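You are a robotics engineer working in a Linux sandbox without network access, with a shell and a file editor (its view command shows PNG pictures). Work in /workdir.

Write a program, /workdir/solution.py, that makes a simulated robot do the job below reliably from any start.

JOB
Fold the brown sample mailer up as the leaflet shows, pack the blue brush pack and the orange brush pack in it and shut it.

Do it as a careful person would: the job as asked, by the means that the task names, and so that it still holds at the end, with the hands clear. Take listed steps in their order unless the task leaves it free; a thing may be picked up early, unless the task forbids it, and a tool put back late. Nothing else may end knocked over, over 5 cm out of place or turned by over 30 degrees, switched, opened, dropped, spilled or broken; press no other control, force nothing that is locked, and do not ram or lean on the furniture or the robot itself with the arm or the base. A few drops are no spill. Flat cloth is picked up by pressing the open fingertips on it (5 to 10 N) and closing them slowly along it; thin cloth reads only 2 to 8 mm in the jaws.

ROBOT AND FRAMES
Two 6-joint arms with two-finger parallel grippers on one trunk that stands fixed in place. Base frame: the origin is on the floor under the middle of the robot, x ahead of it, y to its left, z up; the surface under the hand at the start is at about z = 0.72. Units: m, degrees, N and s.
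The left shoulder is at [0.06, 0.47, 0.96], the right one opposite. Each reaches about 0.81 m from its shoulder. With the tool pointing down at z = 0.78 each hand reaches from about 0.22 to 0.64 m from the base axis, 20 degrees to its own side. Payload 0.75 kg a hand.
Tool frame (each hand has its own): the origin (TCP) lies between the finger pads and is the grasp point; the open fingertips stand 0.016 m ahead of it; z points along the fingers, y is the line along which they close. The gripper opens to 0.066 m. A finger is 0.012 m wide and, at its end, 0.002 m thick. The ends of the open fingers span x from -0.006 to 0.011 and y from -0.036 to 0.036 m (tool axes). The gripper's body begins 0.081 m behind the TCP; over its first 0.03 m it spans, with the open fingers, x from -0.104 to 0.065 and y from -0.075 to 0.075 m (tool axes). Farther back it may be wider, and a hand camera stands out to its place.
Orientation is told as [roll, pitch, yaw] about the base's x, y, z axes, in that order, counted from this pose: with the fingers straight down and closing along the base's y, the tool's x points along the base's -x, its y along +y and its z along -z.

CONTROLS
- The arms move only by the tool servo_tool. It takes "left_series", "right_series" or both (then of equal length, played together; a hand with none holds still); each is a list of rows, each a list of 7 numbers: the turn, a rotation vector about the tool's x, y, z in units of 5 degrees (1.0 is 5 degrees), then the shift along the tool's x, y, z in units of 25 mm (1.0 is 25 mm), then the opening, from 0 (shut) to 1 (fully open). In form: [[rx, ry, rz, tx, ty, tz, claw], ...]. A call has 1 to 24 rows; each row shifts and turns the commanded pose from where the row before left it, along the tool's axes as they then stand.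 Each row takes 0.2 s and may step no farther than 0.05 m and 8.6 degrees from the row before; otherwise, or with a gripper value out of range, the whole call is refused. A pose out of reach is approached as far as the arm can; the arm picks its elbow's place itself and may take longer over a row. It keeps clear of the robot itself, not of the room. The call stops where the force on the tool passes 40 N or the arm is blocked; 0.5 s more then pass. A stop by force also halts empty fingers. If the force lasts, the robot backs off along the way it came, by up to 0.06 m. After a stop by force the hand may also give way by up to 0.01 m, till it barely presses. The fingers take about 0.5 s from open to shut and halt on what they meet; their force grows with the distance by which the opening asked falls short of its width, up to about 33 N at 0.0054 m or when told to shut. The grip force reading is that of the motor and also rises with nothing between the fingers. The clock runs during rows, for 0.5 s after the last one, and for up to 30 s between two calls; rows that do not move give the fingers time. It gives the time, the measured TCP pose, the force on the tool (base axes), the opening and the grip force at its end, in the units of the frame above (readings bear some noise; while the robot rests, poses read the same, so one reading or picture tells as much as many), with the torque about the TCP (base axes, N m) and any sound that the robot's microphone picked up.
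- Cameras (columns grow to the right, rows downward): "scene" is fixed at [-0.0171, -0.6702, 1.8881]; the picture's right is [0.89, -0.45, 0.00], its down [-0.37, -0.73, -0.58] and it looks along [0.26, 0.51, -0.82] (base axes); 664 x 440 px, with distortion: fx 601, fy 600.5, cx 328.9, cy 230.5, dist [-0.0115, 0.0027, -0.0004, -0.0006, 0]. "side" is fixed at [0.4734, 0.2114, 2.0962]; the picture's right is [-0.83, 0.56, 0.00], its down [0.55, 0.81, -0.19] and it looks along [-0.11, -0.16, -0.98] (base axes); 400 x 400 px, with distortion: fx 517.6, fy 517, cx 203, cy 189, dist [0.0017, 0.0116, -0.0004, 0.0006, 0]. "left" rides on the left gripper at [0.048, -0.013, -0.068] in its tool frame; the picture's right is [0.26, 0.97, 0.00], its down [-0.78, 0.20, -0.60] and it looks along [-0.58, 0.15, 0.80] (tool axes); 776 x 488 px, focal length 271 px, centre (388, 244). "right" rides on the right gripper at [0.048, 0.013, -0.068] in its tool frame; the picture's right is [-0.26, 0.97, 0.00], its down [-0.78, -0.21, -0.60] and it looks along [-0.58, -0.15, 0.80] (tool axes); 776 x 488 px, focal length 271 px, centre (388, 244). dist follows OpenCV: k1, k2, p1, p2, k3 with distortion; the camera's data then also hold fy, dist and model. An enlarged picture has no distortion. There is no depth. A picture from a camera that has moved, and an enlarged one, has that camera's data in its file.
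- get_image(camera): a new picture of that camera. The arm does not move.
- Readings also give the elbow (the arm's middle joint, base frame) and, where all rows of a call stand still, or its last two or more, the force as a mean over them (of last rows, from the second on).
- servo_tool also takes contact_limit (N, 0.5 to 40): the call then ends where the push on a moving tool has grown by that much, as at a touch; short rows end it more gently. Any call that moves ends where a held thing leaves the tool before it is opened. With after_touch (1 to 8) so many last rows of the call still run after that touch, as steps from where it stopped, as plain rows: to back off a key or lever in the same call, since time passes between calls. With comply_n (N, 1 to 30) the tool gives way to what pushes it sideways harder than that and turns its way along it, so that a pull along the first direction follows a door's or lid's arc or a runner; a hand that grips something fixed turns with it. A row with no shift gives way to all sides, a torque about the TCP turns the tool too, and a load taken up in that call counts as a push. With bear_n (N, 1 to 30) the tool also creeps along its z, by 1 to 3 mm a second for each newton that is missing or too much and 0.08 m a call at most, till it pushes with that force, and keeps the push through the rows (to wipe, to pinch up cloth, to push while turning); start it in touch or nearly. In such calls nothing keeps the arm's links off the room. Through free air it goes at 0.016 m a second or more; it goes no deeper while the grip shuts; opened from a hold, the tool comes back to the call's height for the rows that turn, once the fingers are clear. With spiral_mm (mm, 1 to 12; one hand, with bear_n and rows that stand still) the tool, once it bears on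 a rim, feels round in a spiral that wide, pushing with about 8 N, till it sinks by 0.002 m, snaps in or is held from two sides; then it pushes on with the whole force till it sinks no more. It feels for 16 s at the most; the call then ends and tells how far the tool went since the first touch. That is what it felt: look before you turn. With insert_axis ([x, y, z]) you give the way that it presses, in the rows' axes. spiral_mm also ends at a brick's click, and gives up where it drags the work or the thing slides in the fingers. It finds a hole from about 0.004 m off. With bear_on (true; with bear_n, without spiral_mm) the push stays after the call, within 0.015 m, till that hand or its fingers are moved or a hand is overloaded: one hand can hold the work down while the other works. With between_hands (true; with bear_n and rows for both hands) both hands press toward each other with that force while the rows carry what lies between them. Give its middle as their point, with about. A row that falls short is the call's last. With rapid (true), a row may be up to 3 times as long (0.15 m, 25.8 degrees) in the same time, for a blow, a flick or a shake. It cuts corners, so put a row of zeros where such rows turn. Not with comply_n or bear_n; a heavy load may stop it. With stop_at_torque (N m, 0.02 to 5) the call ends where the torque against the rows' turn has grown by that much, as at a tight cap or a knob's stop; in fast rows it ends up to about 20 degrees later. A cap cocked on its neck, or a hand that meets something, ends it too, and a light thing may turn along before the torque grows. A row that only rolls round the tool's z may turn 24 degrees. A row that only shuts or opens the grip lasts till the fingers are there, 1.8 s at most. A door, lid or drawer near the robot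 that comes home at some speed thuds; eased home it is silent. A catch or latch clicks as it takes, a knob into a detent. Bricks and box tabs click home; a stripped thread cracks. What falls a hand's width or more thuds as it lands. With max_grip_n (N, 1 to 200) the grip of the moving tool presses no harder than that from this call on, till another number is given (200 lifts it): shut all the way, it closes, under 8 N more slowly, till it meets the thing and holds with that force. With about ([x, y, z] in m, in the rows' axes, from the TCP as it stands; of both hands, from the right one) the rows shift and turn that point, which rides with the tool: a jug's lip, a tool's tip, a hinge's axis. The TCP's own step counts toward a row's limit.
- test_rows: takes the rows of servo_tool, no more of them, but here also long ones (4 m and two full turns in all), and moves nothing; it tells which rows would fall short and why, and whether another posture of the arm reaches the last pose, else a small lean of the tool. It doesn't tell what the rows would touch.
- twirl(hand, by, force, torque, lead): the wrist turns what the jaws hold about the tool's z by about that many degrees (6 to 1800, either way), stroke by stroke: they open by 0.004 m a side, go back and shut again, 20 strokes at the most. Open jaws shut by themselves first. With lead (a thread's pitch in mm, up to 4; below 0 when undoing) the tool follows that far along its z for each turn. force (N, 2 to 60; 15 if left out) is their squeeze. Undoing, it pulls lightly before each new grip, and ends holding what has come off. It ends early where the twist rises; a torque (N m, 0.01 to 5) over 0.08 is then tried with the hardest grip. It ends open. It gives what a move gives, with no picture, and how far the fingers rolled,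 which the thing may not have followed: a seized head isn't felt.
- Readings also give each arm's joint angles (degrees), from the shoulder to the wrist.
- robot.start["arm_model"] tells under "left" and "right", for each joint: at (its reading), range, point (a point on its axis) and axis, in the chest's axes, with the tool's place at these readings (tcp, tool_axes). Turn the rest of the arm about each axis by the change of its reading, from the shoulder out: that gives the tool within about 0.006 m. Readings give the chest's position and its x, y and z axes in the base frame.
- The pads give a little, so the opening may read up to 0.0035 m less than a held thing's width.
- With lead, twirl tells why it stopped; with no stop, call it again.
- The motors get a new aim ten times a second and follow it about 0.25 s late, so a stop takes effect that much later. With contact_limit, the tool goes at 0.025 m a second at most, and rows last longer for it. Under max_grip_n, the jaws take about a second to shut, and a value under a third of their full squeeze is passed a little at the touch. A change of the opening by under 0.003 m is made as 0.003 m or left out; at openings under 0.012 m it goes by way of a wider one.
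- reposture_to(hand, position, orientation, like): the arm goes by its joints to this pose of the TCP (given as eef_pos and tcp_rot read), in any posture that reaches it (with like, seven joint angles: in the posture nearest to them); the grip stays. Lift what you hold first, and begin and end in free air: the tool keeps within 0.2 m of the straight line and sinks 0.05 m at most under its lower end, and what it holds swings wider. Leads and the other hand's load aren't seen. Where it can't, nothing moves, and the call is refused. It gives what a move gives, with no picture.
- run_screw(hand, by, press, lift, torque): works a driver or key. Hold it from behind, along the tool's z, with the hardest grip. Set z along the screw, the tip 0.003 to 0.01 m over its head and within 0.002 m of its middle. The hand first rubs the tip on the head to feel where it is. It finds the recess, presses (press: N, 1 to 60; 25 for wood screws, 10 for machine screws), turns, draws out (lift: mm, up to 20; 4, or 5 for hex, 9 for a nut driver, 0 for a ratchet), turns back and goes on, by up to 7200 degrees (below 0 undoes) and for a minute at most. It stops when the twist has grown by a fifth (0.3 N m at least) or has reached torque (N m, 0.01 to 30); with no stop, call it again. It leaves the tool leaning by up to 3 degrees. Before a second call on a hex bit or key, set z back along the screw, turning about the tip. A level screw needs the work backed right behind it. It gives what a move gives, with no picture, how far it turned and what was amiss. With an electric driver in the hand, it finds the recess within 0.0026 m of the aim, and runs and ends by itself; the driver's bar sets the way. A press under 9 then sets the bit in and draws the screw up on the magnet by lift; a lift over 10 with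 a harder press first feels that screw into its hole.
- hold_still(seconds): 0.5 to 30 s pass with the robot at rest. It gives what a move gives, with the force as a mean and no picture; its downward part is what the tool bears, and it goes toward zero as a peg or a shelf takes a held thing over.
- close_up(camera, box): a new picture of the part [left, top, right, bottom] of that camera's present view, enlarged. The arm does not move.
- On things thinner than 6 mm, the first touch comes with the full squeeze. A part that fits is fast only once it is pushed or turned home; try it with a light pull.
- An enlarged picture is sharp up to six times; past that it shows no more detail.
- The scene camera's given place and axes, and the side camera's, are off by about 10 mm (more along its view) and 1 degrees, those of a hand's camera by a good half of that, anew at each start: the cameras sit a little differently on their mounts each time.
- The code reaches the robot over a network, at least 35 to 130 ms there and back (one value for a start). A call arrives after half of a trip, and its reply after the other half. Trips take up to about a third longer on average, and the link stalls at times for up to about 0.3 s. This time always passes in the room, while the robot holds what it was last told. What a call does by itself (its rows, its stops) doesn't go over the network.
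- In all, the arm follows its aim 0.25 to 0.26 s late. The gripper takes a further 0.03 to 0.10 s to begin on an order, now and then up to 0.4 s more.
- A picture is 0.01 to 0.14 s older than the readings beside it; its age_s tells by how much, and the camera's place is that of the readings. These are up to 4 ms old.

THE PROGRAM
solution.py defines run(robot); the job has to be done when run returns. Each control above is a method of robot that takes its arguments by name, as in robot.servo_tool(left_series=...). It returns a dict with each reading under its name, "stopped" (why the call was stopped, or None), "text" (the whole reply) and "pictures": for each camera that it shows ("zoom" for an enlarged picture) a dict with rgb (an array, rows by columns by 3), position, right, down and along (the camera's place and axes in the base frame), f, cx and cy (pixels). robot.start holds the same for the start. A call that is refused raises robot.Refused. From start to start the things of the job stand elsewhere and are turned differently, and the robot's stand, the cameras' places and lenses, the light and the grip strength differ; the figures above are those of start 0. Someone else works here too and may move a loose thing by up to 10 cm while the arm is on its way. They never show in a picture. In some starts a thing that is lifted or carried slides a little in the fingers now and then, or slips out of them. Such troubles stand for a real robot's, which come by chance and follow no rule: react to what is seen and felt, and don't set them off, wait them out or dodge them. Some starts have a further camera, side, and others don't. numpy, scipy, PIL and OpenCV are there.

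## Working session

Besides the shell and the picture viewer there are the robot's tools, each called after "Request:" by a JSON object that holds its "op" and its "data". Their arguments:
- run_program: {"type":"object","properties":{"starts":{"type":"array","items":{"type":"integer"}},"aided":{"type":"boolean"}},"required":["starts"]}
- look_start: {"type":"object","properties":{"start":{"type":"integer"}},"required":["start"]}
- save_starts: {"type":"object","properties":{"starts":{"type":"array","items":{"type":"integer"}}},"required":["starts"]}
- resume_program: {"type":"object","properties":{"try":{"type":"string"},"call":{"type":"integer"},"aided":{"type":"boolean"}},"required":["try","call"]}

Start 0 reads:
clock: 0.0
left_eef_pos: [0.2865, 0.0457, 1.0535]
left_tcp_rot: [0.7, 0.4, -0.1]
left_wrist_force: [0.8, -0.2, 0.5]
left_wrist_torque: [0.05, -0.01, 0.0]
left_grip_width: 0.066
left_gripper_force: 0.1
left_joint angles: [61.9, 26.8, 0.0, 53.2, 0.1, 100.9, 61.8]
left_elbow: [0.149, 0.3039, 1.2011]
right_eef_pos: [0.4062, -0.3276, 1.009]
right_tcp_rot: [-0.3, 0.3, 0.1]
right_wrist_force: [0.3, 0.7, -0.1]
right_wrist_torque: [-0.02, 0.02, 0.01]
right_grip_width: 0.066
right_gripper_force: 0.1
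right_joint angles: [22.5, 3.8, 0.0, 95.1, -0.1, 81.5, 22.3]
right_elbow: [0.1328, -0.4401, 1.255]
chest position: [0.0, 0.0, 0.9599]
chest axes: [[1.0, -0.0004, 0.0], [0.0004, 1.0, 0.0], [0.0, 0.0, 1.0]]
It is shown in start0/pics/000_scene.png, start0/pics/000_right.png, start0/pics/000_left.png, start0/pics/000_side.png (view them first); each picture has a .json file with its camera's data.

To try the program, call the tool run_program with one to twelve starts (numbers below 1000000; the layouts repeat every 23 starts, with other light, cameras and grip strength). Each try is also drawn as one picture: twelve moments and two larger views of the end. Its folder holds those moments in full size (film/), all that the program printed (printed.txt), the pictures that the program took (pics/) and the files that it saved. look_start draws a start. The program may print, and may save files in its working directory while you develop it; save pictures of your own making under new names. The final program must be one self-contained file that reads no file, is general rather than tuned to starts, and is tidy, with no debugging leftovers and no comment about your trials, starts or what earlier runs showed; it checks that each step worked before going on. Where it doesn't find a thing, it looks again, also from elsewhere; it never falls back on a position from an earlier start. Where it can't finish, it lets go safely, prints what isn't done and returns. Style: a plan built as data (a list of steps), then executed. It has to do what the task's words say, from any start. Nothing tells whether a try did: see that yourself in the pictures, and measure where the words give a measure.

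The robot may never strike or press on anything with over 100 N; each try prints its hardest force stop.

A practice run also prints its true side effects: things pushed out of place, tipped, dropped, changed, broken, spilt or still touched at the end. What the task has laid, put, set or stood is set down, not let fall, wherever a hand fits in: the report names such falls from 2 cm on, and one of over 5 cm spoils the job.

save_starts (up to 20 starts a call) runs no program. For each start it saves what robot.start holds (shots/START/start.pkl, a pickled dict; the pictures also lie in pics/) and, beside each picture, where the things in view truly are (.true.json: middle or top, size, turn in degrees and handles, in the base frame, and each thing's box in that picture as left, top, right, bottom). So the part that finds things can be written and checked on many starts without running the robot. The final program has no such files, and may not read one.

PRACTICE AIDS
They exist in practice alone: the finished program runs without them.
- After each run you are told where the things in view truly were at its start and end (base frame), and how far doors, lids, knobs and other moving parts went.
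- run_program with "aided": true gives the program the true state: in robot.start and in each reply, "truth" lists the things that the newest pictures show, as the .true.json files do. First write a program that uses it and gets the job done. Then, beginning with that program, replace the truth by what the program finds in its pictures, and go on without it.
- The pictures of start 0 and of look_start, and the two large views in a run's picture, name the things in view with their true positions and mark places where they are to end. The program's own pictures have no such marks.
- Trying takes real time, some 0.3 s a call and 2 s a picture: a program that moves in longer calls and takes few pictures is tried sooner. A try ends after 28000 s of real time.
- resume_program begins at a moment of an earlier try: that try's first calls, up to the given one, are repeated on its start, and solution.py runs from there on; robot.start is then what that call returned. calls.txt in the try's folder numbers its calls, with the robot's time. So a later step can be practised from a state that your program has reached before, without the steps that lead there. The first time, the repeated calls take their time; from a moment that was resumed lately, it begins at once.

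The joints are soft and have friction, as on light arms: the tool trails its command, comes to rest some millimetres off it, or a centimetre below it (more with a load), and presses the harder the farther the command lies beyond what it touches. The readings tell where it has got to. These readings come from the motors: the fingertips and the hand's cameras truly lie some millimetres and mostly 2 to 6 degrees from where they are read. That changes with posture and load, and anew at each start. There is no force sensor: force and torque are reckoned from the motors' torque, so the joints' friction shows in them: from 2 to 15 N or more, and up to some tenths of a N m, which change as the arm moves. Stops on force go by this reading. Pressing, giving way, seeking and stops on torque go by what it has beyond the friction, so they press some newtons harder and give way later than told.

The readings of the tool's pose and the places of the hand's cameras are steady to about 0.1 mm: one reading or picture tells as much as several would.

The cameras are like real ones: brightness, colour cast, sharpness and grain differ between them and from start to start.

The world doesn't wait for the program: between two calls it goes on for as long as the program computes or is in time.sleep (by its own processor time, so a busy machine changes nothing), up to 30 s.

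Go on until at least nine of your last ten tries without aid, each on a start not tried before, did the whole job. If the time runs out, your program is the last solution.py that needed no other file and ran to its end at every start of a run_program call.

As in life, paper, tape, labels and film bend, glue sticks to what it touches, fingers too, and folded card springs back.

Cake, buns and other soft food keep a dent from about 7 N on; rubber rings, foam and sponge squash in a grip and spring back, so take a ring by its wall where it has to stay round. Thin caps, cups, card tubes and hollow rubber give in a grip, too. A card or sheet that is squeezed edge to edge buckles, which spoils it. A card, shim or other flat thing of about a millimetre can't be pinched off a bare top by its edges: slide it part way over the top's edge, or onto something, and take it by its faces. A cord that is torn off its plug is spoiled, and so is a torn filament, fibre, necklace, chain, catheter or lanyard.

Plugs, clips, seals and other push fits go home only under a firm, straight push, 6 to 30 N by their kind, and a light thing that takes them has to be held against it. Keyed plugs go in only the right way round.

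```bash
cd /workdir; ls -laR . | head -60; cat start0/pics/*.json; nproc; free -g; python3 -V
```

```text
.:
total 16
drwxr-xr-x  4 agent agent 4096 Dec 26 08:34 .
drwxr-xr-x 22 root  root  4096 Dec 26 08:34 ..
drwxr-xr-x  2 agent agent 4096 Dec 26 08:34 pics
drwxr-xr-x  3 agent agent 4096 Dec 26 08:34 start0

./pics:
total 8
drwxr-xr-x 2 agent agent 4096 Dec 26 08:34 .
drwxr-xr-x 4 agent agent 4096 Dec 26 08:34 ..

./start0:
total 12
drwxr-xr-x 3 agent agent 4096 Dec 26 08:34 .
drwxr-xr-x 4 agent agent 4096 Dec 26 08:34 ..
drwxr-xr-x 2 agent agent 4096 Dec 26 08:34 pics

./start0/pics:
total 1836
drwxr-xr-x 2 agent agent   4096 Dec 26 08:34 .
drwxr-xr-x 3 agent agent   4096 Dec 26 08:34 ..
-rw-r--r-- 1 agent agent    197 Jan  1  1970 000_left.json
-rw-r--r-- 1 agent agent 573581 Jan  1  1970 000_left.png
-rw-r--r-- 1 agent agent    198 Jan  1  1970 000_right.json
-rw-r--r-- 1 agent agent 578526 Jan  1  1970 000_right.png
-rw-r--r-- 1 agent agent    279 Jan  1  1970 000_scene.json
-rw-r--r-- 1 agent agent 442194 Jan  1  1970 000_scene.png
-rw-r--r-- 1 agent agent    276 Jan  1  1970 000_side.json
-rw-r--r-- 1 agent agent 250266 Jan  1  1970 000_side.png
{"position": [0.2384, 0.0318, 1.1222], "right": [-0.252, 0.9676, 0.0143], "down": [0.7814, 0.1947, 0.5928], "along": [0.5708, 0.1605, -0.8052], "f": 271.1, "cx": 388.0, "cy": 244.0, "age_s": 0.025}{"position": [0.3579, -0.314, 1.0769], "right": [0.2566, 0.9665, -0.006], "down": [0.7792, -0.2032, 0.593], "along": [0.5719, -0.1568, -0.8052], "f": 271.1, "cx": 388.0, "cy": 244.0, "age_s": 0.041}{"position": [-0.0171, -0.6702, 1.8881], "right": [0.8923, -0.4515, 0.0], "down": [-0.369, -0.7292, -0.5763], "along": [0.2602, 0.5142, -0.8172], "f": 601.0, "cx": 328.9, "cy": 230.5, "fy": 600.5, "dist": [-0.0115, 0.0027, -0.0004, -0.0006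, 0], "model": "radial", "age_s": 0.055}{"position": [0.4734, 0.2114, 2.0962], "right": [-0.8277, 0.5611, 0.0], "down": [0.5504, 0.8119, -0.1947], "along": [-0.1092, -0.1611, -0.9809], "f": 517.6, "cx": 203.0, "cy": 189.0, "fy": 517.0, "dist": [0.0017, 0.0116, -0.0004, 0.0006, 0], "model": "radial", "age_s": 0.084}2
               total        used        free      shared  buff/cache   available
Mem:               3           0           3           0           0           3
Swap:              0           0           0
Python 3.13.15
```

View /workdir/start0/pics/000_scene.png

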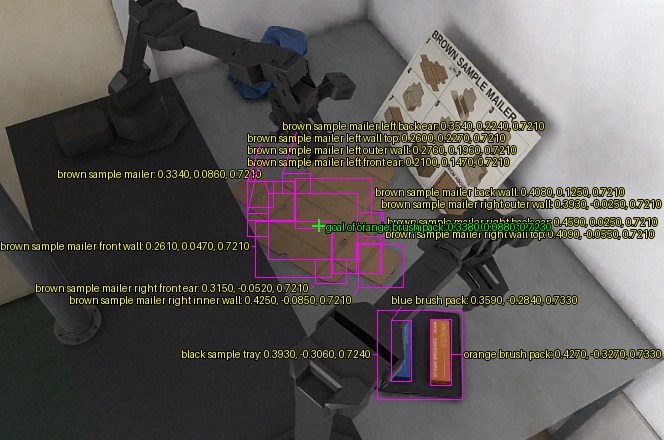

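View /workdir/start0/pics/000_right.png

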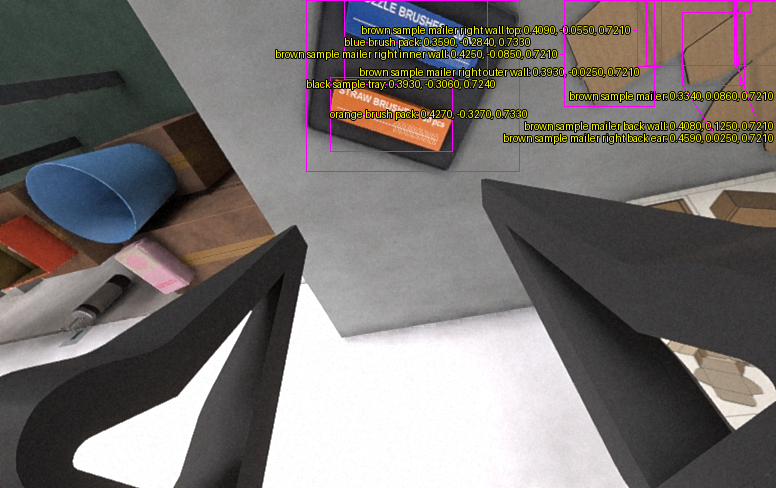

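View /workdir/start0/pics/000_left.png

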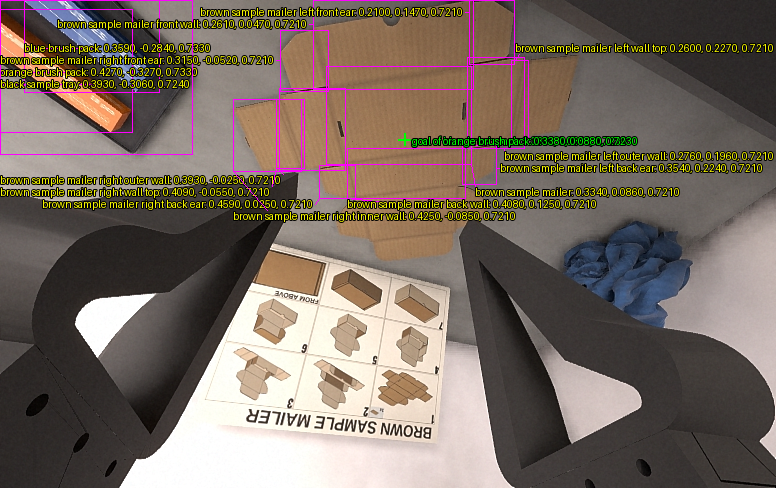

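View /workdir/start0/pics/000_side.png

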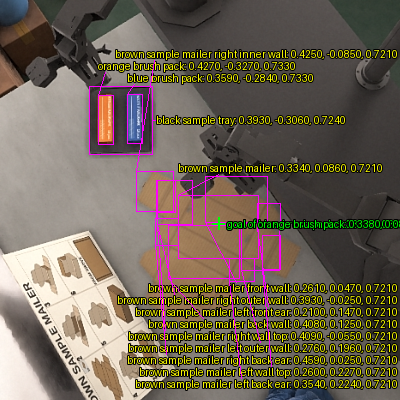

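Request:
{"op": "save_starts", "data": {"starts": [0,1,2,3,4,5,6,7,8,9,10,11,12,13,14,15,16,17,18,19]}}

```text
shots/0: start.pkl, pics/000_scene.true.json, pics/000_right.true.json, pics/000_left.true.json, pics/000_side.true.json
shots/1: start.pkl, pics/000_scene.true.json, pics/000_right.true.json, pics/000_left.true.json, pics/000_side.true.json
shots/2: start.pkl, pics/000_scene.true.json, pics/000_right.true.json, pics/000_left.true.json, pics/000_side.true.json
shots/3: start.pkl, pics/000_scene.true.json, pics/000_right.true.json, pics/000_left.true.json, pics/000_side.true.json
shots/4: start.pkl, pics/000_scene.true.json, pics/000_right.true.json, pics/000_left.true.json, pics/000_side.true.json
shots/5: start.pkl, pics/000_scene.true.json, pics/000_right.true.json, pics/000_left.true.json, pics/000_side.true.json
shots/6: start.pkl, pics/000_scene.true.json, pics/000_right.true.json, pics/000_left.true.json, pics/000_side.true.json
shots/7: start.pkl, pics/000_scene.true.json, pics/000_right.true.json, pics/000_left.true.json, pics/000_side.true.json
shots/8: start.pkl, pics/000_scene.true.json, pics/000_right.true.json, pics/000_left.true.json, pics/000_side.true.json
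shots/9: start.pkl, pics/000_scene.true.json, pics/000_right.true.json, pics/000_left.true.json, pics/000_side.true.json
shots/10: start.pkl, pics/000_scene.true.json, pics/000_right.true.json, pics/000_left.true.json, pics/000_side.true.json
shots/11: start.pkl, pics/000_scene.true.json, pics/000_right.true.json, pics/000_left.true.json, pics/000_side.true.json
shots/12: start.pkl, pics/000_scene.true.json, pics/000_right.true.json, pics/000_left.true.json, pics/000_side.true.json
shots/13: start.pkl, pics/000_scene.true.json, pics/000_right.true.json, pics/000_left.true.json, pics/000_side.true.json
shots/14: start.pkl, pics/000_scene.true.json, pics/000_right.true.json, pics/000_left.true.json, pics/000_side.true.json
shots/15: start.pkl, pics/000_scene.true.json, pics/000_right.true.json, pics/000_left.true.json, pics/000_side.true.json
shots/16: start.pkl, pics/000_scene.true.json, pics/000_right.true.json, pics/000_left.true.json, pics/000_side.true.json
shots/17: start.pkl, pics/000_scene.true.json, pics/000_right.true.json, pics/000_left.true.json, pics/000_side.true.json
shots/18: start.pkl, pics/000_scene.true.json, pics/000_right.true.json, pics/000_left.true.json, pics/000_side.true.json
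shots/19: start.pkl, pics/000_scene.true.json, pics/000_right.true.json, pics/000_left.true.json, pics/000_side.true.json
```

```bash
cd /workdir; ls -R shots | head -40; cat shots/0/pics/*scene.true.json; pip list 2>/dev/null
```

```text
shots:
0
1
10
11
12
13
14
15
16
17
18
19
2
3
4
5
6
7
8
9

shots/0:
pics
start.pkl

shots/0/pics:
000_left.json
000_left.png
000_left.true.json
000_right.json
000_right.png
000_right.true.json
000_scene.json
000_scene.png
000_scene.true.json
000_side.json
000_side.png
000_side.true.json

{"time_s": 0.0, "things": [{"name": "brown sample mailer", "centre": [0.334, 0.086, 0.721], "size": [0.186, 0.103, 0.003], "yaw": -62.0, "tilt": 0, "foot_top_z": [0.72, 0.723], "box": [268, 193, 357, 259]}, {"name": "blue brush pack", "centre": [0.359, -0.284, 0.733], "size": [0.135, 0.038, 0.018], "yaw": 58.0, "tilt": 0, "foot_top_z": [0.724, 0.742], "box": [391, 320, 411, 381]}, {"name": "brown sample mailer inside", "top": [0.338, 0.088, 0.723], "size": [0.142, 0.076], "yaw": -62.0}, {"name": "orange brush pack", "centre": [0.427, -0.327, 0.733], "size": [0.135, 0.038, 0.018], "yaw": 58.0, "tilt": 0, "foot_top_z": [0.724, 0.742], "box": [430, 319, 451, 385]}, {"name": "black sample tray", "centre": [0.393, -0.306, 0.724], "size": [0.17, 0.19, 0.008], "yaw": -32.0, "tilt": 0, "foot_top_z": [0.72, 0.728], "box": [377, 310, 462, 399]}, {"name": "brown sample mailer front wall", "centre": [0.261, 0.047, 0.721], "moves": "turns", "axis": [-0.47, 0.88, 0.0], "pivot": [0.289, 0.062, 0.721], "now": 0.0, "shut_open": [90.0, 0.0], "box": [255, 221, 331, 277]}, {"name": "brown sample mailer right front ear", "centre": [0.315, -0.052, 0.721], "handles": [[0.326, -0.065, 0.721]], "moves": "turns", "axis": [-0.88, -0.47, 0.0], "pivot": [0.302, -0.033, 0.721], "now":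 -0.0, "shut_open": [90.0, 0.0], "box": [315, 259, 346, 283]}, {"name": "brown sample mailer right outer wall", "centre": [0.393, -0.025, 0.721], "moves": "turns", "axis": [-0.88, -0.47, 0.0], "pivot": [0.378, 0.003, 0.721], "now": -0.0, "shut_open": [90.0, 0.0], "box": [332, 229, 380, 273]}, {"name": "brown sample mailer left front ear", "centre": [0.21, 0.147, 0.721], "handles": [[0.205, 0.164, 0.721]], "moves": "turns", "axis": [0.88, 0.47, 0.0], "pivot": [0.218, 0.126, 0.721], "now": -0.0, "shut_open": [90.0, 0.0], "box": [247, 213, 268, 236]}, {"name": "brown sample mailer back wall", "centre": [0.408, 0.125, 0.721], "moves": "turns", "axis": [0.47, -0.88, 0.0], "pivot": [0.38, 0.11, 0.721], "now": -0.0, "shut_open": [90.0, 0.0], "box": [295, 178, 371, 228]}, {"name": "brown sample mailer right wall top", "centre": [0.409, -0.055, 0.721], "moves": "turns", "axis": [-0.88, -0.47, 0.0], "pivot": [0.408, -0.052, 0.721], "now": -0.0, "shut_open": [90.0, 0.0], "box": [356, 243, 381, 273]}, {"name": "brown sample mailer left outer wall", "centre": [0.276, 0.196, 0.721], "moves": "turns", "axis": [0.88, 0.47, 0.0], "pivot": [0.291, 0.168, 0.721], "now": -0.0, "shut_open": [90.0, 0.0], "box": [247, 181, 294, 220]}, {"name": "brown sample mailer right back ear", "centre": [0.459, 0.025, 0.721], "handles": [[0.464, 0.008, 0.721]], "moves": "turns", "axis": [-0.88, -0.47, 0.0], "pivot": [0.45, 0.046, 0.721], "now": 0.0, "shut_open": [90.0, 0.0], "box": [357, 212, 383, 236]}, {"name": "brown sample mailer right inner wall", "centre": [0.425, -0.085, 0.721], "handles": [[0.436, -0.106, 0.721]], "moves": "turns", "axis": [-0.88, -0.47, 0.0], "pivot": [0.411, -0.058, 0.721], "now": -0.0, "shut_open": [90.0, 0.0], "box": [358, 244, 403, 287]}, {"name": "brown sample mailer left wall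 top", "centre": [0.26, 0.227, 0.721], "moves": "turns", "axis": [0.88, 0.47, 0.0], "pivot": [0.261, 0.224, 0.721], "now": -0.0, "shut_open": [90.0, 0.0], "box": [247, 181, 273, 207]}, {"name": "brown sample mailer left back ear", "centre": [0.354, 0.224, 0.721], "handles": [[0.343, 0.237, 0.721]], "moves": "turns", "axis": [0.88, 0.47, 0.0], "pivot": [0.366, 0.205, 0.721], "now": 0.0, "shut_open": [90.0, 0.0], "box": [282, 173, 310, 193]}]}
```

```bash
cd /workdir; cat > show.py <<'E'
import json,glob,sys
s=sys.argv[1]
seen={}
for f in sorted(glob.glob(f'shots/{s}/pics/*.true.json')):
    for t in json.load(open(f))['things']:
        t.pop('box',None); seen[t['name']]=t
for n,t in seen.items(): print(t)
E
python3 show.py 0; python3 - <<'E'
import pickle,json,glob
d=pickle.load(open('/workdir/shots/0/start.pkl','rb'))
for k,v in d.items():
    if k!='pictures': print(k,v)
for s in range(20):
    seen={}
    for f in sorted(glob.glob(f'/workdir/shots/{s}/pics/*.true.json')):
        for t in json.load(open(f))['things']: seen[t['name']]=t
    print(s,[(n[:14],t.get('centre'),t.get('size'),t.get('yaw')) for n,t in seen.items() if 'size' in t and 'inside' not in n])
E
```

```text
{'name': 'brown sample mailer', 'centre': [0.334, 0.086, 0.721], 'size': [0.186, 0.103, 0.003], 'yaw': -62.0, 'tilt': 0, 'foot_top_z': [0.72, 0.723]}
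{'name': 'blue brush pack', 'centre': [0.359, -0.284, 0.733], 'size': [0.135, 0.038, 0.018], 'yaw': 58.0, 'tilt': 0, 'foot_top_z': [0.724, 0.742]}
{'name': 'brown sample mailer inside', 'top': [0.338, 0.088, 0.723], 'size': [0.142, 0.076], 'yaw': -62.0}
{'name': 'orange brush pack', 'centre': [0.427, -0.327, 0.733], 'size': [0.135, 0.038, 0.018], 'yaw': 58.0, 'tilt': 0, 'foot_top_z': [0.724, 0.742]}
{'name': 'black sample tray', 'centre': [0.393, -0.306, 0.724], 'size': [0.17, 0.19, 0.008], 'yaw': -32.0, 'tilt': 0, 'foot_top_z': [0.72, 0.728]}
{'name': 'brown sample mailer front wall', 'centre': [0.261, 0.047, 0.721], 'moves': 'turns', 'axis': [-0.47, 0.88, 0.0], 'pivot': [0.289, 0.062, 0.721], 'now': 0.0, 'shut_open': [90.0, 0.0]}
{'name': 'brown sample mailer right front ear', 'centre': [0.315, -0.052, 0.721], 'handles': [[0.326, -0.065, 0.721]], 'moves': 'turns', 'axis': [-0.88, -0.47, 0.0], 'pivot': [0.302, -0.033, 0.721], 'now': -0.0, 'shut_open': [90.0, 0.0]}
{'name': 'brown sample mailer right outer wall', 'centre': [0.393, -0.025, 0.721], 'moves': 'turns', 'axis': [-0.88, -0.47, 0.0], 'pivot': [0.378, 0.003, 0.721], 'now': -0.0, 'shut_open': [90.0, 0.0]}
{'name': 'brown sample mailer left front ear', 'centre': [0.21, 0.147, 0.721], 'handles': [[0.205, 0.164, 0.721]], 'moves': 'turns', 'axis': [0.88, 0.47, 0.0], 'pivot': [0.218, 0.126, 0.721], 'now': -0.0, 'shut_open': [90.0, 0.0]}
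{'name': 'brown sample mailer back wall', 'centre': [0.408, 0.125, 0.721], 'moves': 'turns', 'axis': [0.47, -0.88, 0.0], 'pivot': [0.38, 0.11, 0.721], 'now': -0.0, 'shut_open': [90.0, 0.0]}
{'name': 'brown sample mailer right wall top', 'centre': [0.409, -0.055, 0.721], 'moves': 'turns', 'axis': [-0.88, -0.47, 0.0], 'pivot': [0.408, -0.052, 0.721], 'now': -0.0, 'shut_open': [90.0, 0.0]}
{'name': 'brown sample mailer left outer wall', 'centre': [0.276, 0.196, 0.721], 'moves': 'turns', 'axis': [0.88, 0.47, 0.0], 'pivot': [0.291, 0.168, 0.721], 'now': -0.0, 'shut_open': [90.0, 0.0]}
{'name': 'brown sample mailer right back ear', 'centre': [0.459, 0.025, 0.721], 'handles': [[0.464, 0.008, 0.721]], 'moves': 'turns', 'axis': [-0.88, -0.47, 0.0], 'pivot': [0.45, 0.046, 0.721], 'now': 0.0, 'shut_open': [90.0, 0.0]}
{'name': 'brown sample mailer right inner wall', 'centre': [0.425, -0.085, 0.721], 'handles': [[0.436, -0.106, 0.721]], 'moves': 'turns', 'axis': [-0.88, -0.47, 0.0], 'pivot': [0.411, -0.058, 0.721], 'now': -0.0, 'shut_open': [90.0, 0.0]}
{'name': 'brown sample mailer left wall top', 'centre': [0.26, 0.227, 0.721], 'moves': 'turns', 'axis': [0.88, 0.47, 0.0], 'pivot': [0.261, 0.224, 0.721], 'now': -0.0, 'shut_open': [90.0, 0.0]}
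{'name': 'brown sample mailer left back ear', 'centre': [0.354, 0.224, 0.721], 'handles': [[0.343, 0.237, 0.721]], 'moves': 'turns', 'axis': [0.88, 0.47, 0.0], 'pivot': [0.366, 0.205, 0.721], 'now': 0.0, 'shut_open': [90.0, 0.0]}
stopped None
text clock: 0.0
left_eef_pos: [0.2865, 0.0457, 1.0535]
left_tcp_rot: [0.7, 0.4, -0.1]
left_wrist_force: [0.8, -0.2, 0.5]
left_wrist_torque: [0.05, -0.01, 0.0]
left_grip_width: 0.066
left_gripper_force: 0.1
left_joint angles: [61.9, 26.8, 0.0, 53.2, 0.1, 100.9, 61.8]
left_elbow: [0.149, 0.3039, 1.2011]
right_eef_pos: [0.4062, -0.3276, 1.009]
right_tcp_rot: [-0.3, 0.3, 0.1]
right_wrist_force: [0.3, 0.7, -0.1]
right_wrist_torque: [-0.02, 0.02, 0.01]
right_grip_width: 0.066
right_gripper_force: 0.1
right_joint angles: [22.5, 3.8, 0.0, 95.1, -0.1, 81.5, 22.3]
right_elbow: [0.1328, -0.4401, 1.255]
chest position: [0.0, 0.0, 0.9599]
chest axes: [[1.0, -0.0004, 0.0], [0.0004, 1.0, 0.0], [0.0, 0.0, 1.0]]
clock 0.0
left_eef_pos [0.2865, 0.0457, 1.0535]
left_tcp_rot [0.7, 0.4, -0.1]
left_wrist_force [0.8, -0.2, 0.5]
left_wrist_torque [0.05, -0.01, 0.0]
left_grip_width 0.066
left_gripper_force 0.1
left_joint angles [61.9, 26.8, 0.0, 53.2, 0.1, 100.9, 61.8]
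left_elbow [0.149, 0.3039, 1.2011]
right_eef_pos [0.4062, -0.3276, 1.009]
right_tcp_rot [-0.3, 0.3, 0.1]
right_wrist_force [0.3, 0.7, -0.1]
right_wrist_torque [-0.02, 0.02, 0.01]
right_grip_width 0.066
right_gripper_force 0.1
right_joint angles [22.5, 3.8, 0.0, 95.1, -0.1, 81.5, 22.3]
right_elbow [0.1328, -0.4401, 1.255]
chest position [0.0, 0.0, 0.9599]
chest axes [[1.0, -0.0004, 0.0], [0.0004, 1.0, 0.0], [0.0, 0.0, 1.0]]
arm_model {'left': {'at': [61.9, 26.8, 0.0, 53.17, 0.06, 100.91, 61.76], 'range': [[-175.0, 175.0], [-104.0, 70.0], [0.0, 0.0], [2.0, 178.0], [-175.0, 175.0], [-105.0, 126.0], [-175.0, 175.0]], 'point': [[0.06, 0.47, -0.048], [0.06, 0.47, 0.0], [0.06, 0.47, 0.0], [0.1488, 0.3038, 0.2409], [0.2415, 0.1301, 0.2758], [0.2879, 0.0432, 0.2932], [0.2871, 0.0446, 0.1885]], 'axis': [[0.0, 0.0, -1.0], [0.8821, 0.471, 0.0], [0.0, 0.0, 0.0], [0.8821, 0.471, 0.0], [-0.4638, 0.8686, -0.1742], [0.8822, 0.4709, -0.001], [0.0081, -0.013, 0.9999]], 'slides': [False, False, False, False, False, False, False], 'tcp': [0.2864, 0.0458, 0.0935], 'tool_axes': [[-1.0, 0.0017, 0.0074], [0.0018, 0.9999, 0.013], [-0.0073, 0.013, -0.9999]]}, 'right': {'at': [22.45, 3.82, 0.0, 95.1, -0.11, 81.48, 22.32], 'range': [[-175.0, 175.0], [-104.0, 70.0], [0.0, 0.0], [2.0, 178.0], [-175.0, 175.0], [-105.0, 126.0], [-175.0, 175.0]], 'point': [[0.06, -0.47, -0.0481], [0.06, -0.47, 0.0], [0.06, -0.47, 0.0], [0.1334, -0.4397, 0.2954], [0.316, -0.3642, 0.2643], [0.4073, -0.3265, 0.2488], [0.4067, -0.3269, 0.1441]], 'axis': [[0.0, 0.0, 1.0], [-0.3819, 0.9242, 0.0], [0.0, 0.0, 0.0], [-0.3819, 0.9242, 0.0], [0.913, 0.3773, -0.1551], [-0.3822, 0.9241, -0.0018], [-0.0059, -0.0044, -1.0]], 'slides': [False, False, False, False, False, False, False], 'tcp': [0.4062, -0.3274, 0.0491], 'tool_axes': [[-1.0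, -0.0017, 0.0051], [-0.0018, 1.0, -0.0044], [-0.0051, -0.0044, -1.0]]}}
0 [('brown sample m', [0.334, 0.086, 0.721], [0.186, 0.103, 0.003], -62.0), ('blue brush pac', [0.359, -0.284, 0.733], [0.135, 0.038, 0.018], 58.0), ('orange brush p', [0.427, -0.327, 0.733], [0.135, 0.038, 0.018], 58.0), ('black sample t', [0.393, -0.306, 0.724], [0.17, 0.19, 0.008], -32.0)]
1 [('brown sample m', [0.41, 0.248, 0.721], [0.186, 0.103, 0.003], -103.0), ('blue brush pac', [0.495, -0.065, 0.733], [0.135, 0.038, 0.018], 14.0), ('orange brush p', [0.515, -0.143, 0.733], [0.135, 0.038, 0.018], 14.0)]
2 [('brown sample m', [0.348, 0.292, 0.721], [0.186, 0.103, 0.003], -112.0), ('blue brush pac', [0.432, -0.065, 0.733], [0.135, 0.038, 0.018], -10.0), ('orange brush p', [0.418, -0.144, 0.733], [0.135, 0.038, 0.018], -10.0)]
3 [('brown sample m', [0.324, 0.267, 0.721], [0.186, 0.103, 0.003], -90.0), ('blue brush pac', [0.422, -0.158, 0.733], [0.135, 0.038, 0.018], -120.0), ('orange brush p', [0.352, -0.118, 0.733], [0.135, 0.038, 0.018], -120.0), ('black sample t', [0.387, -0.138, 0.724], [0.17, 0.19, 0.008], 150.0)]
4 [('brown sample m', [0.432, 0.188, 0.721], [0.186, 0.103, 0.003], -68.0), ('blue brush pac', [0.53, -0.285, 0.733], [0.135, 0.038, 0.018], 123.0), ('orange brush p', [0.597, -0.241, 0.733], [0.135, 0.038, 0.018], 123.0)]
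5 [('brown sample m', [0.321, 0.132, 0.721], [0.186, 0.103, 0.003], -107.0), ('blue brush pac', [0.418, -0.19, 0.733], [0.135, 0.038, 0.018], 144.0), ('orange brush p', [0.465, -0.126, 0.733], [0.135, 0.038, 0.018], 144.0), ('black sample t', [0.441, -0.158, 0.724], [0.17, 0.19, 0.008], 54.0)]
6 [('brown sample m', [0.352, 0.166, 0.721], [0.186, 0.103, 0.003], -126.0), ('blue brush pac', [0.414, -0.196, 0.733], [0.135, 0.038, 0.018], -71.0), ('orange brush p', [0.338, -0.221, 0.733], [0.135, 0.038, 0.018], -71.0)]
7 [('brown sample m', [0.344, 0.21, 0.721], [0.186, 0.103, 0.003], -101.0), ('blue brush pac', [0.402, -0.204, 0.733], [0.135, 0.038, 0.018], 62.0), ('orange brush p', [0.473, -0.242, 0.733], [0.135, 0.038, 0.018], 62.0), ('black sample t', [0.437, -0.223, 0.724], [0.17, 0.19, 0.008], -28.0)]
8 [('brown sample m', [0.464, 0.268, 0.721], [0.186, 0.103, 0.003], -73.0), ('blue brush pac', [0.56, -0.065, 0.733], [0.135, 0.038, 0.018], -92.0), ('orange brush p', [0.48, -0.063, 0.733], [0.135, 0.038, 0.018], -92.0)]
9 [('brown sample m', [0.397, 0.228, 0.721], [0.186, 0.103, 0.003], -94.0), ('blue brush pac', [0.537, -0.146, 0.733], [0.135, 0.038, 0.018], -131.0), ('orange brush p', [0.477, -0.094, 0.733], [0.135, 0.038, 0.018], -131.0)]
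10 [('brown sample m', [0.342, 0.155, 0.721], [0.186, 0.103, 0.003], -82.0), ('blue brush pac', [0.382, -0.258, 0.733], [0.135, 0.038, 0.018], 79.0), ('orange brush p', [0.46, -0.272, 0.733], [0.135, 0.038, 0.018], 79.0)]
11 [('brown sample m', [0.322, 0.207, 0.721], [0.186, 0.103, 0.003], -103.0), ('blue brush pac', [0.394, -0.184, 0.733], [0.135, 0.038, 0.018], 171.0), ('orange brush p', [0.406, -0.105, 0.733], [0.135, 0.038, 0.018], 171.0), ('black sample t', [0.4, -0.145, 0.724], [0.17, 0.19, 0.008], 81.0), ('mailer leaflet', [0.719, 0.197, 0.853], [0.42, 0.193, 0.265], -89.0)]
12 [('brown sample m', [0.359, 0.101, 0.721], [0.186, 0.103, 0.003], -59.0), ('blue brush pac', [0.473, -0.228, 0.733], [0.135, 0.038, 0.018], -70.0), ('orange brush p', [0.398, -0.256, 0.733], [0.135, 0.038, 0.018], -70.0), ('black sample t', [0.435, -0.242, 0.724], [0.17, 0.19, 0.008], -160.0)]
13 [('brown sample m', [0.382, 0.165, 0.721], [0.186, 0.103, 0.003], -64.0), ('blue brush pac', [0.421, -0.214, 0.733], [0.135, 0.038, 0.018], 57.0), ('orange brush p', [0.488, -0.257, 0.733], [0.135, 0.038, 0.018], 57.0), ('black sample t', [0.454, -0.236, 0.724], [0.17, 0.19, 0.008], -33.0)]
14 [('brown sample m', [0.408, 0.193, 0.721], [0.186, 0.103, 0.003], -89.0), ('blue brush pac', [0.574, -0.223, 0.733], [0.135, 0.038, 0.018], -167.0), ('orange brush p', [0.556, -0.145, 0.733], [0.135, 0.038, 0.018], -167.0)]
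15 [('brown sample m', [0.373, 0.281, 0.721], [0.186, 0.103, 0.003], -94.0), ('blue brush pac', [0.473, -0.163, 0.733], [0.135, 0.038, 0.018], 158.0), ('orange brush p', [0.503, -0.089, 0.733], [0.135, 0.038, 0.018], 158.0)]
16 [('brown sample m', [0.339, 0.137, 0.721], [0.186, 0.103, 0.003], -74.0), ('blue brush pac', [0.437, -0.273, 0.733], [0.135, 0.038, 0.018], -127.0), ('orange brush p', [0.373, -0.226, 0.733], [0.135, 0.038, 0.018], -127.0), ('black sample t', [0.405, -0.25, 0.724], [0.17, 0.19, 0.008], 143.0)]
17 [('brown sample m', [0.442, 0.205, 0.721], [0.186, 0.103, 0.003], -72.0), ('blue brush pac', [0.534, -0.186, 0.733], [0.135, 0.038, 0.018], 120.0), ('orange brush p', [0.603, -0.146, 0.733], [0.135, 0.038, 0.018], 120.0)]
18 [('brown sample m', [0.364, 0.235, 0.721], [0.186, 0.103, 0.003], -89.0), ('blue brush pac', [0.418, -0.223, 0.733], [0.135, 0.038, 0.018], 123.0), ('orange brush p', [0.484, -0.179, 0.733], [0.135, 0.038, 0.018], 123.0)]
19 [('brown sample m', [0.406, 0.164, 0.721], [0.186, 0.103, 0.003], -86.0), ('blue brush pac', [0.485, -0.27, 0.733], [0.135, 0.038, 0.018], -178.0), ('orange brush p', [0.482, -0.19, 0.733], [0.135, 0.038, 0.018], -178.0)]
```

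View /workdir/shots/0/pics/000_scene.png

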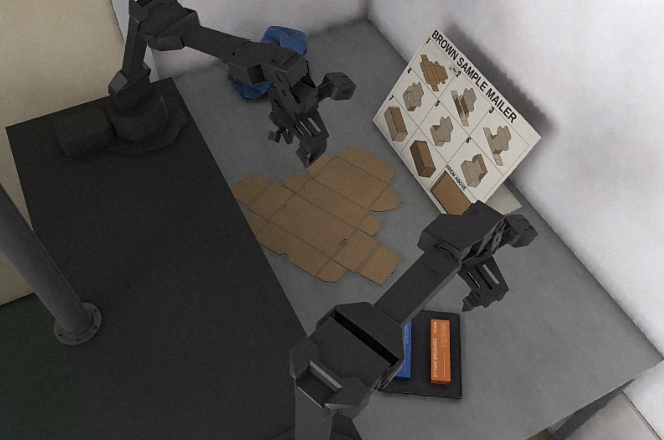

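View /workdir/shots/0/pics/000_left.png

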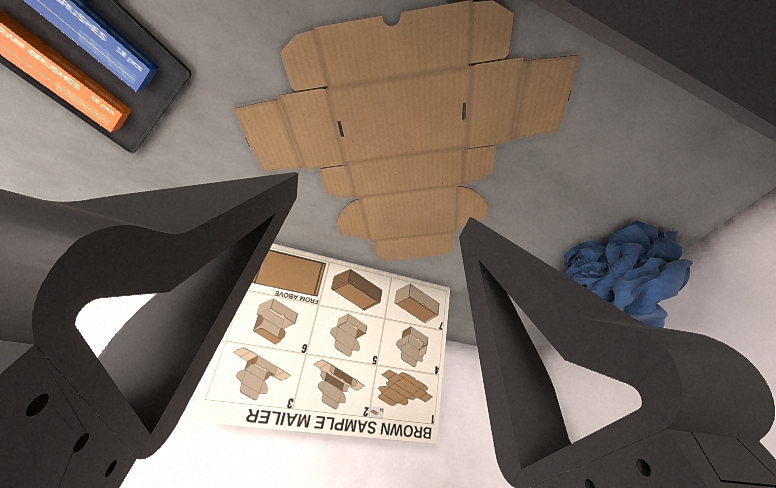

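```bash
cd /workdir; for s in 11 14; do python3 show.py $s; echo; done; cat > solution.py <<'E'
import numpy as np, json
from PIL import Image
def run(robot):
    st=robot.start
    print(st.keys())
    print(json.dumps(st['truth']))
    r=robot.close_up(camera='left',box=[200,230,470,450])
    print(r.keys(), r['text'])
    r=robot.close_up(camera='scene',box=[370,20,550,220])
    r=robot.close_up(camera='left',box=[220,0,600,270])
    print({k:(v if k!='rgb' else v.shape) for k,v in r['pictures']['zoom'].items()})
    print([x for x in dir(robot) if not x.startswith('_')])
E
```

```text
{'name': 'brown sample mailer', 'centre': [0.322, 0.207, 0.721], 'size': [0.186, 0.103, 0.003], 'yaw': -103.0, 'tilt': 0, 'foot_top_z': [0.72, 0.723]}
{'name': 'blue brush pack', 'centre': [0.394, -0.184, 0.733], 'size': [0.135, 0.038, 0.018], 'yaw': 171.0, 'tilt': 0, 'foot_top_z': [0.724, 0.742]}
{'name': 'brown sample mailer inside', 'top': [0.326, 0.206, 0.723], 'size': [0.142, 0.076], 'yaw': -103.0}
{'name': 'orange brush pack', 'centre': [0.406, -0.105, 0.733], 'size': [0.135, 0.038, 0.018], 'yaw': 171.0, 'tilt': 0, 'foot_top_z': [0.724, 0.742]}
{'name': 'brown sample mailer left back ear', 'centre': [0.427, 0.297, 0.721], 'handles': [[0.428, 0.315, 0.721]], 'moves': 'turns', 'axis': [0.97, -0.23, 0.0], 'pivot': [0.424, 0.275, 0.721], 'now': 0.0, 'shut_open': [90.0, 0.0]}
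{'name': 'brown sample mailer left lid wing', 'centre': [0.506, 0.271, 0.721], 'handles': [[0.521, 0.291, 0.721]], 'moves': 'turns', 'axis': [0.97, -0.23, 0.0], 'pivot': [0.499, 0.249, 0.721], 'now': 0.0, 'shut_open': [90.0, 0.0]}
{'name': 'brown sample mailer left outer wall', 'centre': [0.351, 0.328, 0.721], 'moves': 'turns', 'axis': [0.97, -0.23, 0.0], 'pivot': [0.343, 0.297, 0.721], 'now': -0.0, 'shut_open': [90.0, 0.0]}
{'name': 'brown sample mailer left wall top', 'centre': [0.359, 0.362, 0.721], 'moves': 'turns', 'axis': [0.97, -0.23, 0.0], 'pivot': [0.358, 0.359, 0.721], 'now': -0.0, 'shut_open': [90.0, 0.0]}
{'name': 'brown sample mailer left inner wall', 'centre': [0.367, 0.395, 0.721], 'handles': [[0.372, 0.418, 0.721]], 'moves': 'turns', 'axis': [0.97, -0.23, 0.0], 'pivot': [0.36, 0.365, 0.721], 'now': -0.0, 'shut_open': [90.0, 0.0]}
{'name': 'brown sample mailer back wall', 'centre': [0.403, 0.187, 0.721], 'moves': 'turns', 'axis': [-0.23, -0.97, 0.0], 'pivot': [0.372, 0.195, 0.721], 'now': -0.0, 'shut_open': [90.0, 0.0]}
{'name': 'brown sample mailer lid', 'centre': [0.482, 0.168, 0.721], 'moves': 'turns', 'axis': [-0.23, -0.97, 0.0], 'pivot': [0.433, 0.18, 0.721], 'now': -0.0, 'shut_open': [90.0, 0.0]}
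{'name': 'black sample tray', 'centre': [0.4, -0.145, 0.724], 'size': [0.17, 0.19, 0.008], 'yaw': 81.0, 'tilt': 0, 'foot_top_z': [0.72, 0.728]}
{'name': 'brown sample mailer tuck flap', 'centre': [0.557, 0.15, 0.721], 'handles': [[0.577, 0.146, 0.721]], 'moves': 'turns', 'axis': [-0.23, -0.97, 0.0], 'pivot': [0.53, 0.157, 0.721], 'now': -0.0, 'shut_open': [90.0, 0.0]}
{'name': 'brown sample mailer right inner wall', 'centre': [0.277, 0.018, 0.721], 'handles': [[0.271, -0.004, 0.721]], 'moves': 'turns', 'axis': [-0.97, 0.23, 0.0], 'pivot': [0.284, 0.048, 0.721], 'now': -0.0, 'shut_open': [90.0, 0.0]}
{'name': 'brown sample mailer left front ear', 'centre': [0.269, 0.335, 0.721], 'handles': [[0.276, 0.351, 0.721]], 'moves': 'turns', 'axis': [0.97, -0.23, 0.0], 'pivot': [0.261, 0.314, 0.721], 'now': -0.0, 'shut_open': [90.0, 0.0]}
{'name': 'mailer leaflet', 'centre': [0.719, 0.197, 0.853], 'size': [0.42, 0.193, 0.265], 'yaw': -89.0, 'tilt': 0, 'foot_top_z': [0.72, 0.985]}

{'name': 'brown sample mailer', 'centre': [0.408, 0.193, 0.721], 'size': [0.186, 0.103, 0.003], 'yaw': -89.0, 'tilt': 0, 'foot_top_z': [0.72, 0.723]}
{'name': 'blue brush pack', 'centre': [0.574, -0.223, 0.733], 'size': [0.135, 0.038, 0.018], 'yaw': -167.0, 'tilt': 0, 'foot_top_z': [0.724, 0.742]}
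{'name': 'brown sample mailer inside', 'top': [0.412, 0.193, 0.723], 'size': [0.142, 0.076], 'yaw': -89.0}
{'name': 'orange brush pack', 'centre': [0.556, -0.145, 0.733], 'size': [0.135, 0.038, 0.018], 'yaw': -167.0, 'tilt': 0, 'foot_top_z': [0.724, 0.742]}
{'name': 'brown sample mailer front wall', 'centre': [0.326, 0.191, 0.721], 'moves': 'turns', 'axis': [-0.02, 1.0, 0.0], 'pivot': [0.357, 0.191, 0.721], 'now': 0.0, 'shut_open': [90.0, 0.0]}
{'name': 'brown sample mailer back wall', 'centre': [0.491, 0.195, 0.721], 'moves': 'turns', 'axis': [0.02, -1.0, 0.0], 'pivot': [0.46, 0.194, 0.721], 'now': -0.0, 'shut_open': [90.0, 0.0]}
{'name': 'brown sample mailer right outer wall', 'centre': [0.411, 0.068, 0.721], 'moves': 'turns', 'axis': [-1.0, -0.02, 0.0], 'pivot': [0.41, 0.099, 0.721], 'now': -0.0, 'shut_open': [90.0, 0.0]}
{'name': 'brown sample mailer right front ear', 'centre': [0.329, 0.078, 0.721], 'handles': [[0.334, 0.061, 0.721]], 'moves': 'turns', 'axis': [-1.0, -0.02, 0.0], 'pivot': [0.327, 0.101, 0.721], 'now': -0.0, 'shut_open': [90.0, 0.0]}
{'name': 'brown sample mailer right back ear', 'centre': [0.492, 0.082, 0.721], 'handles': [[0.489, 0.065, 0.721]], 'moves': 'turns', 'axis': [-1.0, -0.02, 0.0], 'pivot': [0.494, 0.105, 0.721], 'now': 0.0, 'shut_open': [90.0, 0.0]}
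{'name': 'brown sample mailer left front ear', 'centre': [0.324, 0.303, 0.721], 'handles': [[0.327, 0.32, 0.721]], 'moves': 'turns', 'axis': [1.0, 0.02, 0.0], 'pivot': [0.322, 0.28, 0.721], 'now': -0.0, 'shut_open': [90.0, 0.0]}
{'name': 'brown sample mailer left outer wall', 'centre': [0.405, 0.318, 0.721], 'moves': 'turns', 'axis': [1.0, 0.02, 0.0], 'pivot': [0.406, 0.286, 0.721], 'now': -0.0, 'shut_open': [90.0, 0.0]}
{'name': 'brown sample mailer right wall top', 'centre': [0.412, 0.033, 0.721], 'moves': 'turns', 'axis': [-1.0, -0.02, 0.0], 'pivot': [0.412, 0.036, 0.721], 'now': -0.0, 'shut_open': [90.0, 0.0]}
{'name': 'brown sample mailer left back ear', 'centre': [0.487, 0.307, 0.721], 'handles': [[0.483, 0.324, 0.721]], 'moves': 'turns', 'axis': [1.0, 0.02, 0.0], 'pivot': [0.49, 0.285, 0.721], 'now': 0.0, 'shut_open': [90.0, 0.0]}
{'name': 'brown sample mailer right inner wall', 'centre': [0.413, -0.001, 0.721], 'handles': [[0.413, -0.025, 0.721]], 'moves': 'turns', 'axis': [-1.0, -0.02, 0.0], 'pivot': [0.412, 0.03, 0.721], 'now': -0.0, 'shut_open': [90.0, 0.0]}
{'name': 'brown sample mailer left wall top', 'centre': [0.404, 0.352, 0.721], 'moves': 'turns', 'axis': [1.0, 0.02, 0.0], 'pivot': [0.404, 0.349, 0.721], 'now': -0.0, 'shut_open': [90.0, 0.0]}
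{'name': 'brown sample mailer lid', 'centre': [0.573, 0.197, 0.721], 'moves': 'turns', 'axis': [0.02, -1.0, 0.0], 'pivot': [0.523, 0.195, 0.721], 'now': -0.0, 'shut_open': [90.0, 0.0]}
```

Request:
{"op": "run_program", "data": {"starts": [0], "aided": true}}

```text
start 0: the program ran to its end; ended at 0 s after 3 calls; force stops 0; side effects: none; picture: runs/002_start0/film.png
truly, at the start (base frame, m): brown sample mailer middle [0.334, 0.086, 0.721], turned -62.0 degrees; blue brush pack middle [0.359, -0.284, 0.733], turned 58.0 degrees; brown sample mailer inside top [0.338, 0.088, 0.723], turned -62.0 degrees; orange brush pack middle [0.427, -0.327, 0.733], turned 58.0 degrees; black sample tray middle [0.393, -0.306, 0.724], turned -32.0 degrees; brown sample mailer front wall middle [0.261, 0.047, 0.721], turned to 0.0 degrees (shut 90.0, open 0.0); brown sample mailer right front ear middle [0.315, -0.052, 0.721], turned to -0.0 degrees (shut 90.0, open 0.0); brown sample mailer right outer wall middle [0.393, -0.025, 0.721], turned to -0.0 degrees (shut 90.0, open 0.0); brown sample mailer left front ear middle [0.21, 0.147, 0.721], turned to -0.0 degrees (shut 90.0, open 0.0); brown sample mailer back wall middle [0.408, 0.125, 0.721], turned to -0.0 degrees (shut 90.0, open 0.0); brown sample mailer right wall top middle [0.409, -0.055, 0.721], turned to -0.0 degrees (shut 90.0, open 0.0); brown sample mailer left outer wall middle [0.276, 0.196, 0.721], turned to -0.0 degrees (shut 90.0, open 0.0); brown sample mailer right back ear middle [0.459, 0.025, 0.721], turned to 0.0 degrees (shut 90.0, open 0.0); brown sample mailer right inner wall middle [0.425, -0.085, 0.721], turned to -0.0 degrees (shut 90.0, open 0.0); brown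 sample mailer left wall top middle [0.26, 0.227, 0.721], turned to -0.0 degrees (shut 90.0, open 0.0); brown sample mailer left back ear middle [0.354, 0.224, 0.721], turned to 0.0 degrees (shut 90.0, open 0.0)
truly, at the end (base frame, m): brown sample mailer middle [0.334, 0.086, 0.721], turned -62.0 degrees; blue brush pack middle [0.359, -0.284, 0.733], turned 58.0 degrees; brown sample mailer inside top [0.338, 0.088, 0.723], turned -62.0 degrees; orange brush pack middle [0.427, -0.327, 0.733], turned 58.0 degrees; black sample tray middle [0.393, -0.306, 0.724], turned -32.0 degrees; brown sample mailer front wall middle [0.261, 0.047, 0.721], turned to 0.0 degrees (shut 90.0, open 0.0); brown sample mailer right front ear middle [0.315, -0.052, 0.721], turned to -0.0 degrees (shut 90.0, open 0.0); brown sample mailer right outer wall middle [0.393, -0.025, 0.721], turned to -0.0 degrees (shut 90.0, open 0.0); brown sample mailer left front ear middle [0.21, 0.147, 0.721], turned to -0.0 degrees (shut 90.0, open 0.0); brown sample mailer back wall middle [0.408, 0.125, 0.721], turned to -0.0 degrees (shut 90.0, open 0.0); brown sample mailer right wall top middle [0.409, -0.055, 0.721], turned to -0.0 degrees (shut 90.0, open 0.0); brown sample mailer left outer wall middle [0.276, 0.196, 0.721], turned to -0.0 degrees (shut 90.0, open 0.0); brown sample mailer right back ear middle [0.459, 0.025, 0.721], turned to 0.0 degrees (shut 90.0, open 0.0); brown sample mailer right inner wall middle [0.425, -0.085, 0.721], turned to -0.0 degrees (shut 90.0, open 0.0); brown sample mailer left wall top middle [0.26, 0.227, 0.721], turned to -0.0 degrees (shut 90.0, open 0.0); brown sample mailer left back ear middle [0.354, 0.224, 0.721], turned to 0.0 degrees (shut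 90.0, open 0.0)
truly, parts that move: brown sample mailer front wall turns from 90 (shut) to 0 (open) degrees: 0 at the start, 0 to 0 on the way, 0 at the end; brown sample mailer right front ear turns from 90 (shut) to 0 (open) degrees: -0 at the start, -0 to -0 on the way, -0 at the end; brown sample mailer right outer wall turns from 90 (shut) to 0 (open) degrees: -0 at the start, -0 to -0 on the way, -0 at the end; brown sample mailer left front ear turns from 90 (shut) to 0 (open) degrees: -0 at the start, -0 to -0 on the way, -0 at the end; brown sample mailer back wall turns from 90 (shut) to 0 (open) degrees: -0 at the start, -0 to -0 on the way, -0 at the end; brown sample mailer right wall top turns from 90 (shut) to 0 (open) degrees: -0 at the start, -0 to -0 on the way, -0 at the end; brown sample mailer left outer wall turns from 90 (shut) to 0 (open) degrees: -0 at the start, -0 to -0 on the way, -0 at the end; brown sample mailer right back ear turns from 90 (shut) to 0 (open) degrees: 0 at the start, 0 to 0 on the way, 0 at the end
handles": [[0.326, -0.065, 0.721]], "moves": "turns", "axis": [-0.88, -0.47, 0.0], "pivot": [0.302, -0.033, 0.721], "now": -0.0, "shut_open": [90.0, 0.0]}, {"name": "brown sample mailer right outer wall", "centre": [0.393, -0.025, 0.721], "moves": "turns", "axis": [-0.88, -0.47, 0.0], "pivot": [0.378, 0.003, 0.721], "now": -0.0, "shut_open": [90.0, 0.0]}, {"name": "brown sample mailer left front ear", "centre": [0.21, 0.147, 0.721], "handles": [[0.205, 0.164, 0.721]], "moves": "turns", "axis": [0.88, 0.47, 0.0], "pivot": [0.218, 0.126, 0.721], "now": -0.0, "shut_open": [90.0, 0.0]}, {"name": "brown sample mailer back wall", "centre": [0.408, 0.125, 0.721], "moves": "turns", "axis": [0.47, -0.88, 0.0], "pivot": [0.38, 0.11, 0.721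], "now": -0.0, "shut_open": [90.0, 0.0]}, {"name": "brown sample mailer right wall top", "centre": [0.409, -0.055, 0.721], "moves": "turns", "axis": [-0.88, -0.47, 0.0], "pivot": [0.408, -0.052, 0.721], "now": -0.0, "shut_open": [90.0, 0.0]}, {"name": "brown sample mailer left outer wall", "centre": [0.276, 0.196, 0.721], "moves": "turns", "axis": [0.88, 0.47, 0.0], "pivot": [0.291, 0.168, 0.721], "now": -0.0, "shut_open": [90.0, 0.0]}, {"name": "brown sample mailer right back ear", "centre": [0.459, 0.025, 0.721], "handles": [[0.464, 0.008, 0.721]], "moves": "turns", "axis": [-0.88, -0.47, 0.0], "pivot": [0.45, 0.046, 0.721], "now": 0.0, "shut_open": [90.0, 0.0]}, {"name": "brown sample mailer right inner wall", "centre": [0.425, -0.085, 0.721], "handles": [[0.436, -0.106, 0.721]], "moves": "turns", "axis": [-0.88, -0.47, 0.0], "pivot": [0.411, -0.058, 0.721], "now": -0.0, "shut_open": [90.0, 0.0]}, {"name": "brown sample mailer left wall top", "centre": [0.26, 0.227, 0.721], "moves": "turns", "axis": [0.88, 0.47, 0.0], "pivot": [0.261, 0.224, 0.721], "now": -0.0, "shut_open": [90.0, 0.0]}, {"name": "brown sample mailer left back ear", "centre": [0.354, 0.224, 0.721], "handles": [[0.343, 0.237, 0.721]], "moves": "turns", "axis": [0.88, 0.47, 0.0], "pivot": [0.366, 0.205, 0.721], "now": 0.0, "shut_open": [90.0, 0.0]}]
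dict_keys(['stopped', 'text', '2.22 times; it has an f, cx and cy of its own', 'truth', 'pictures']) 2.22 times; it has an f, cx and cy of its own
{'position': array([0.2384, 0.0319, 1.1222]), 'right': array([-0.2523,  0.9675,  0.0143]), 'down': array([0.7814, 0.195 , 0.5927]), 'along': array([ 0.5707,  0.1607, -0.8053]), 'f': 490.0, 'cx': 348.2, 'cy': 441.0, 'age_s': 0.048, 'rgb': (488, 776, 3)}
['Refused', 'start']
```

```bash
cd /workdir; ls -R runs/002_start0; cat runs/002_start0/calls.txt
```

```text
runs/002_start0:
calls.txt
film
film.png
pics
printed.txt
solution.py

runs/002_start0/film:
00_0s.png
01_0s.png
02_0s.png
03_0s.png
04_0s.png
05_0s.png
06_0s.png
07_0s.png
08_0s.png
09_0s.png
10_0s.png
11_0s.png

runs/002_start0/pics:
000_left.json
000_left.png
000_right.json
000_right.png
000_scene.json
000_scene.png
000_side.json
000_side.png
001_zoom.json
001_zoom.png
002_zoom.json
002_zoom.png
003_zoom.json
003_zoom.png
1 0.1 s close_up
2 0.1 s close_up
3 0.2 s close_up
```

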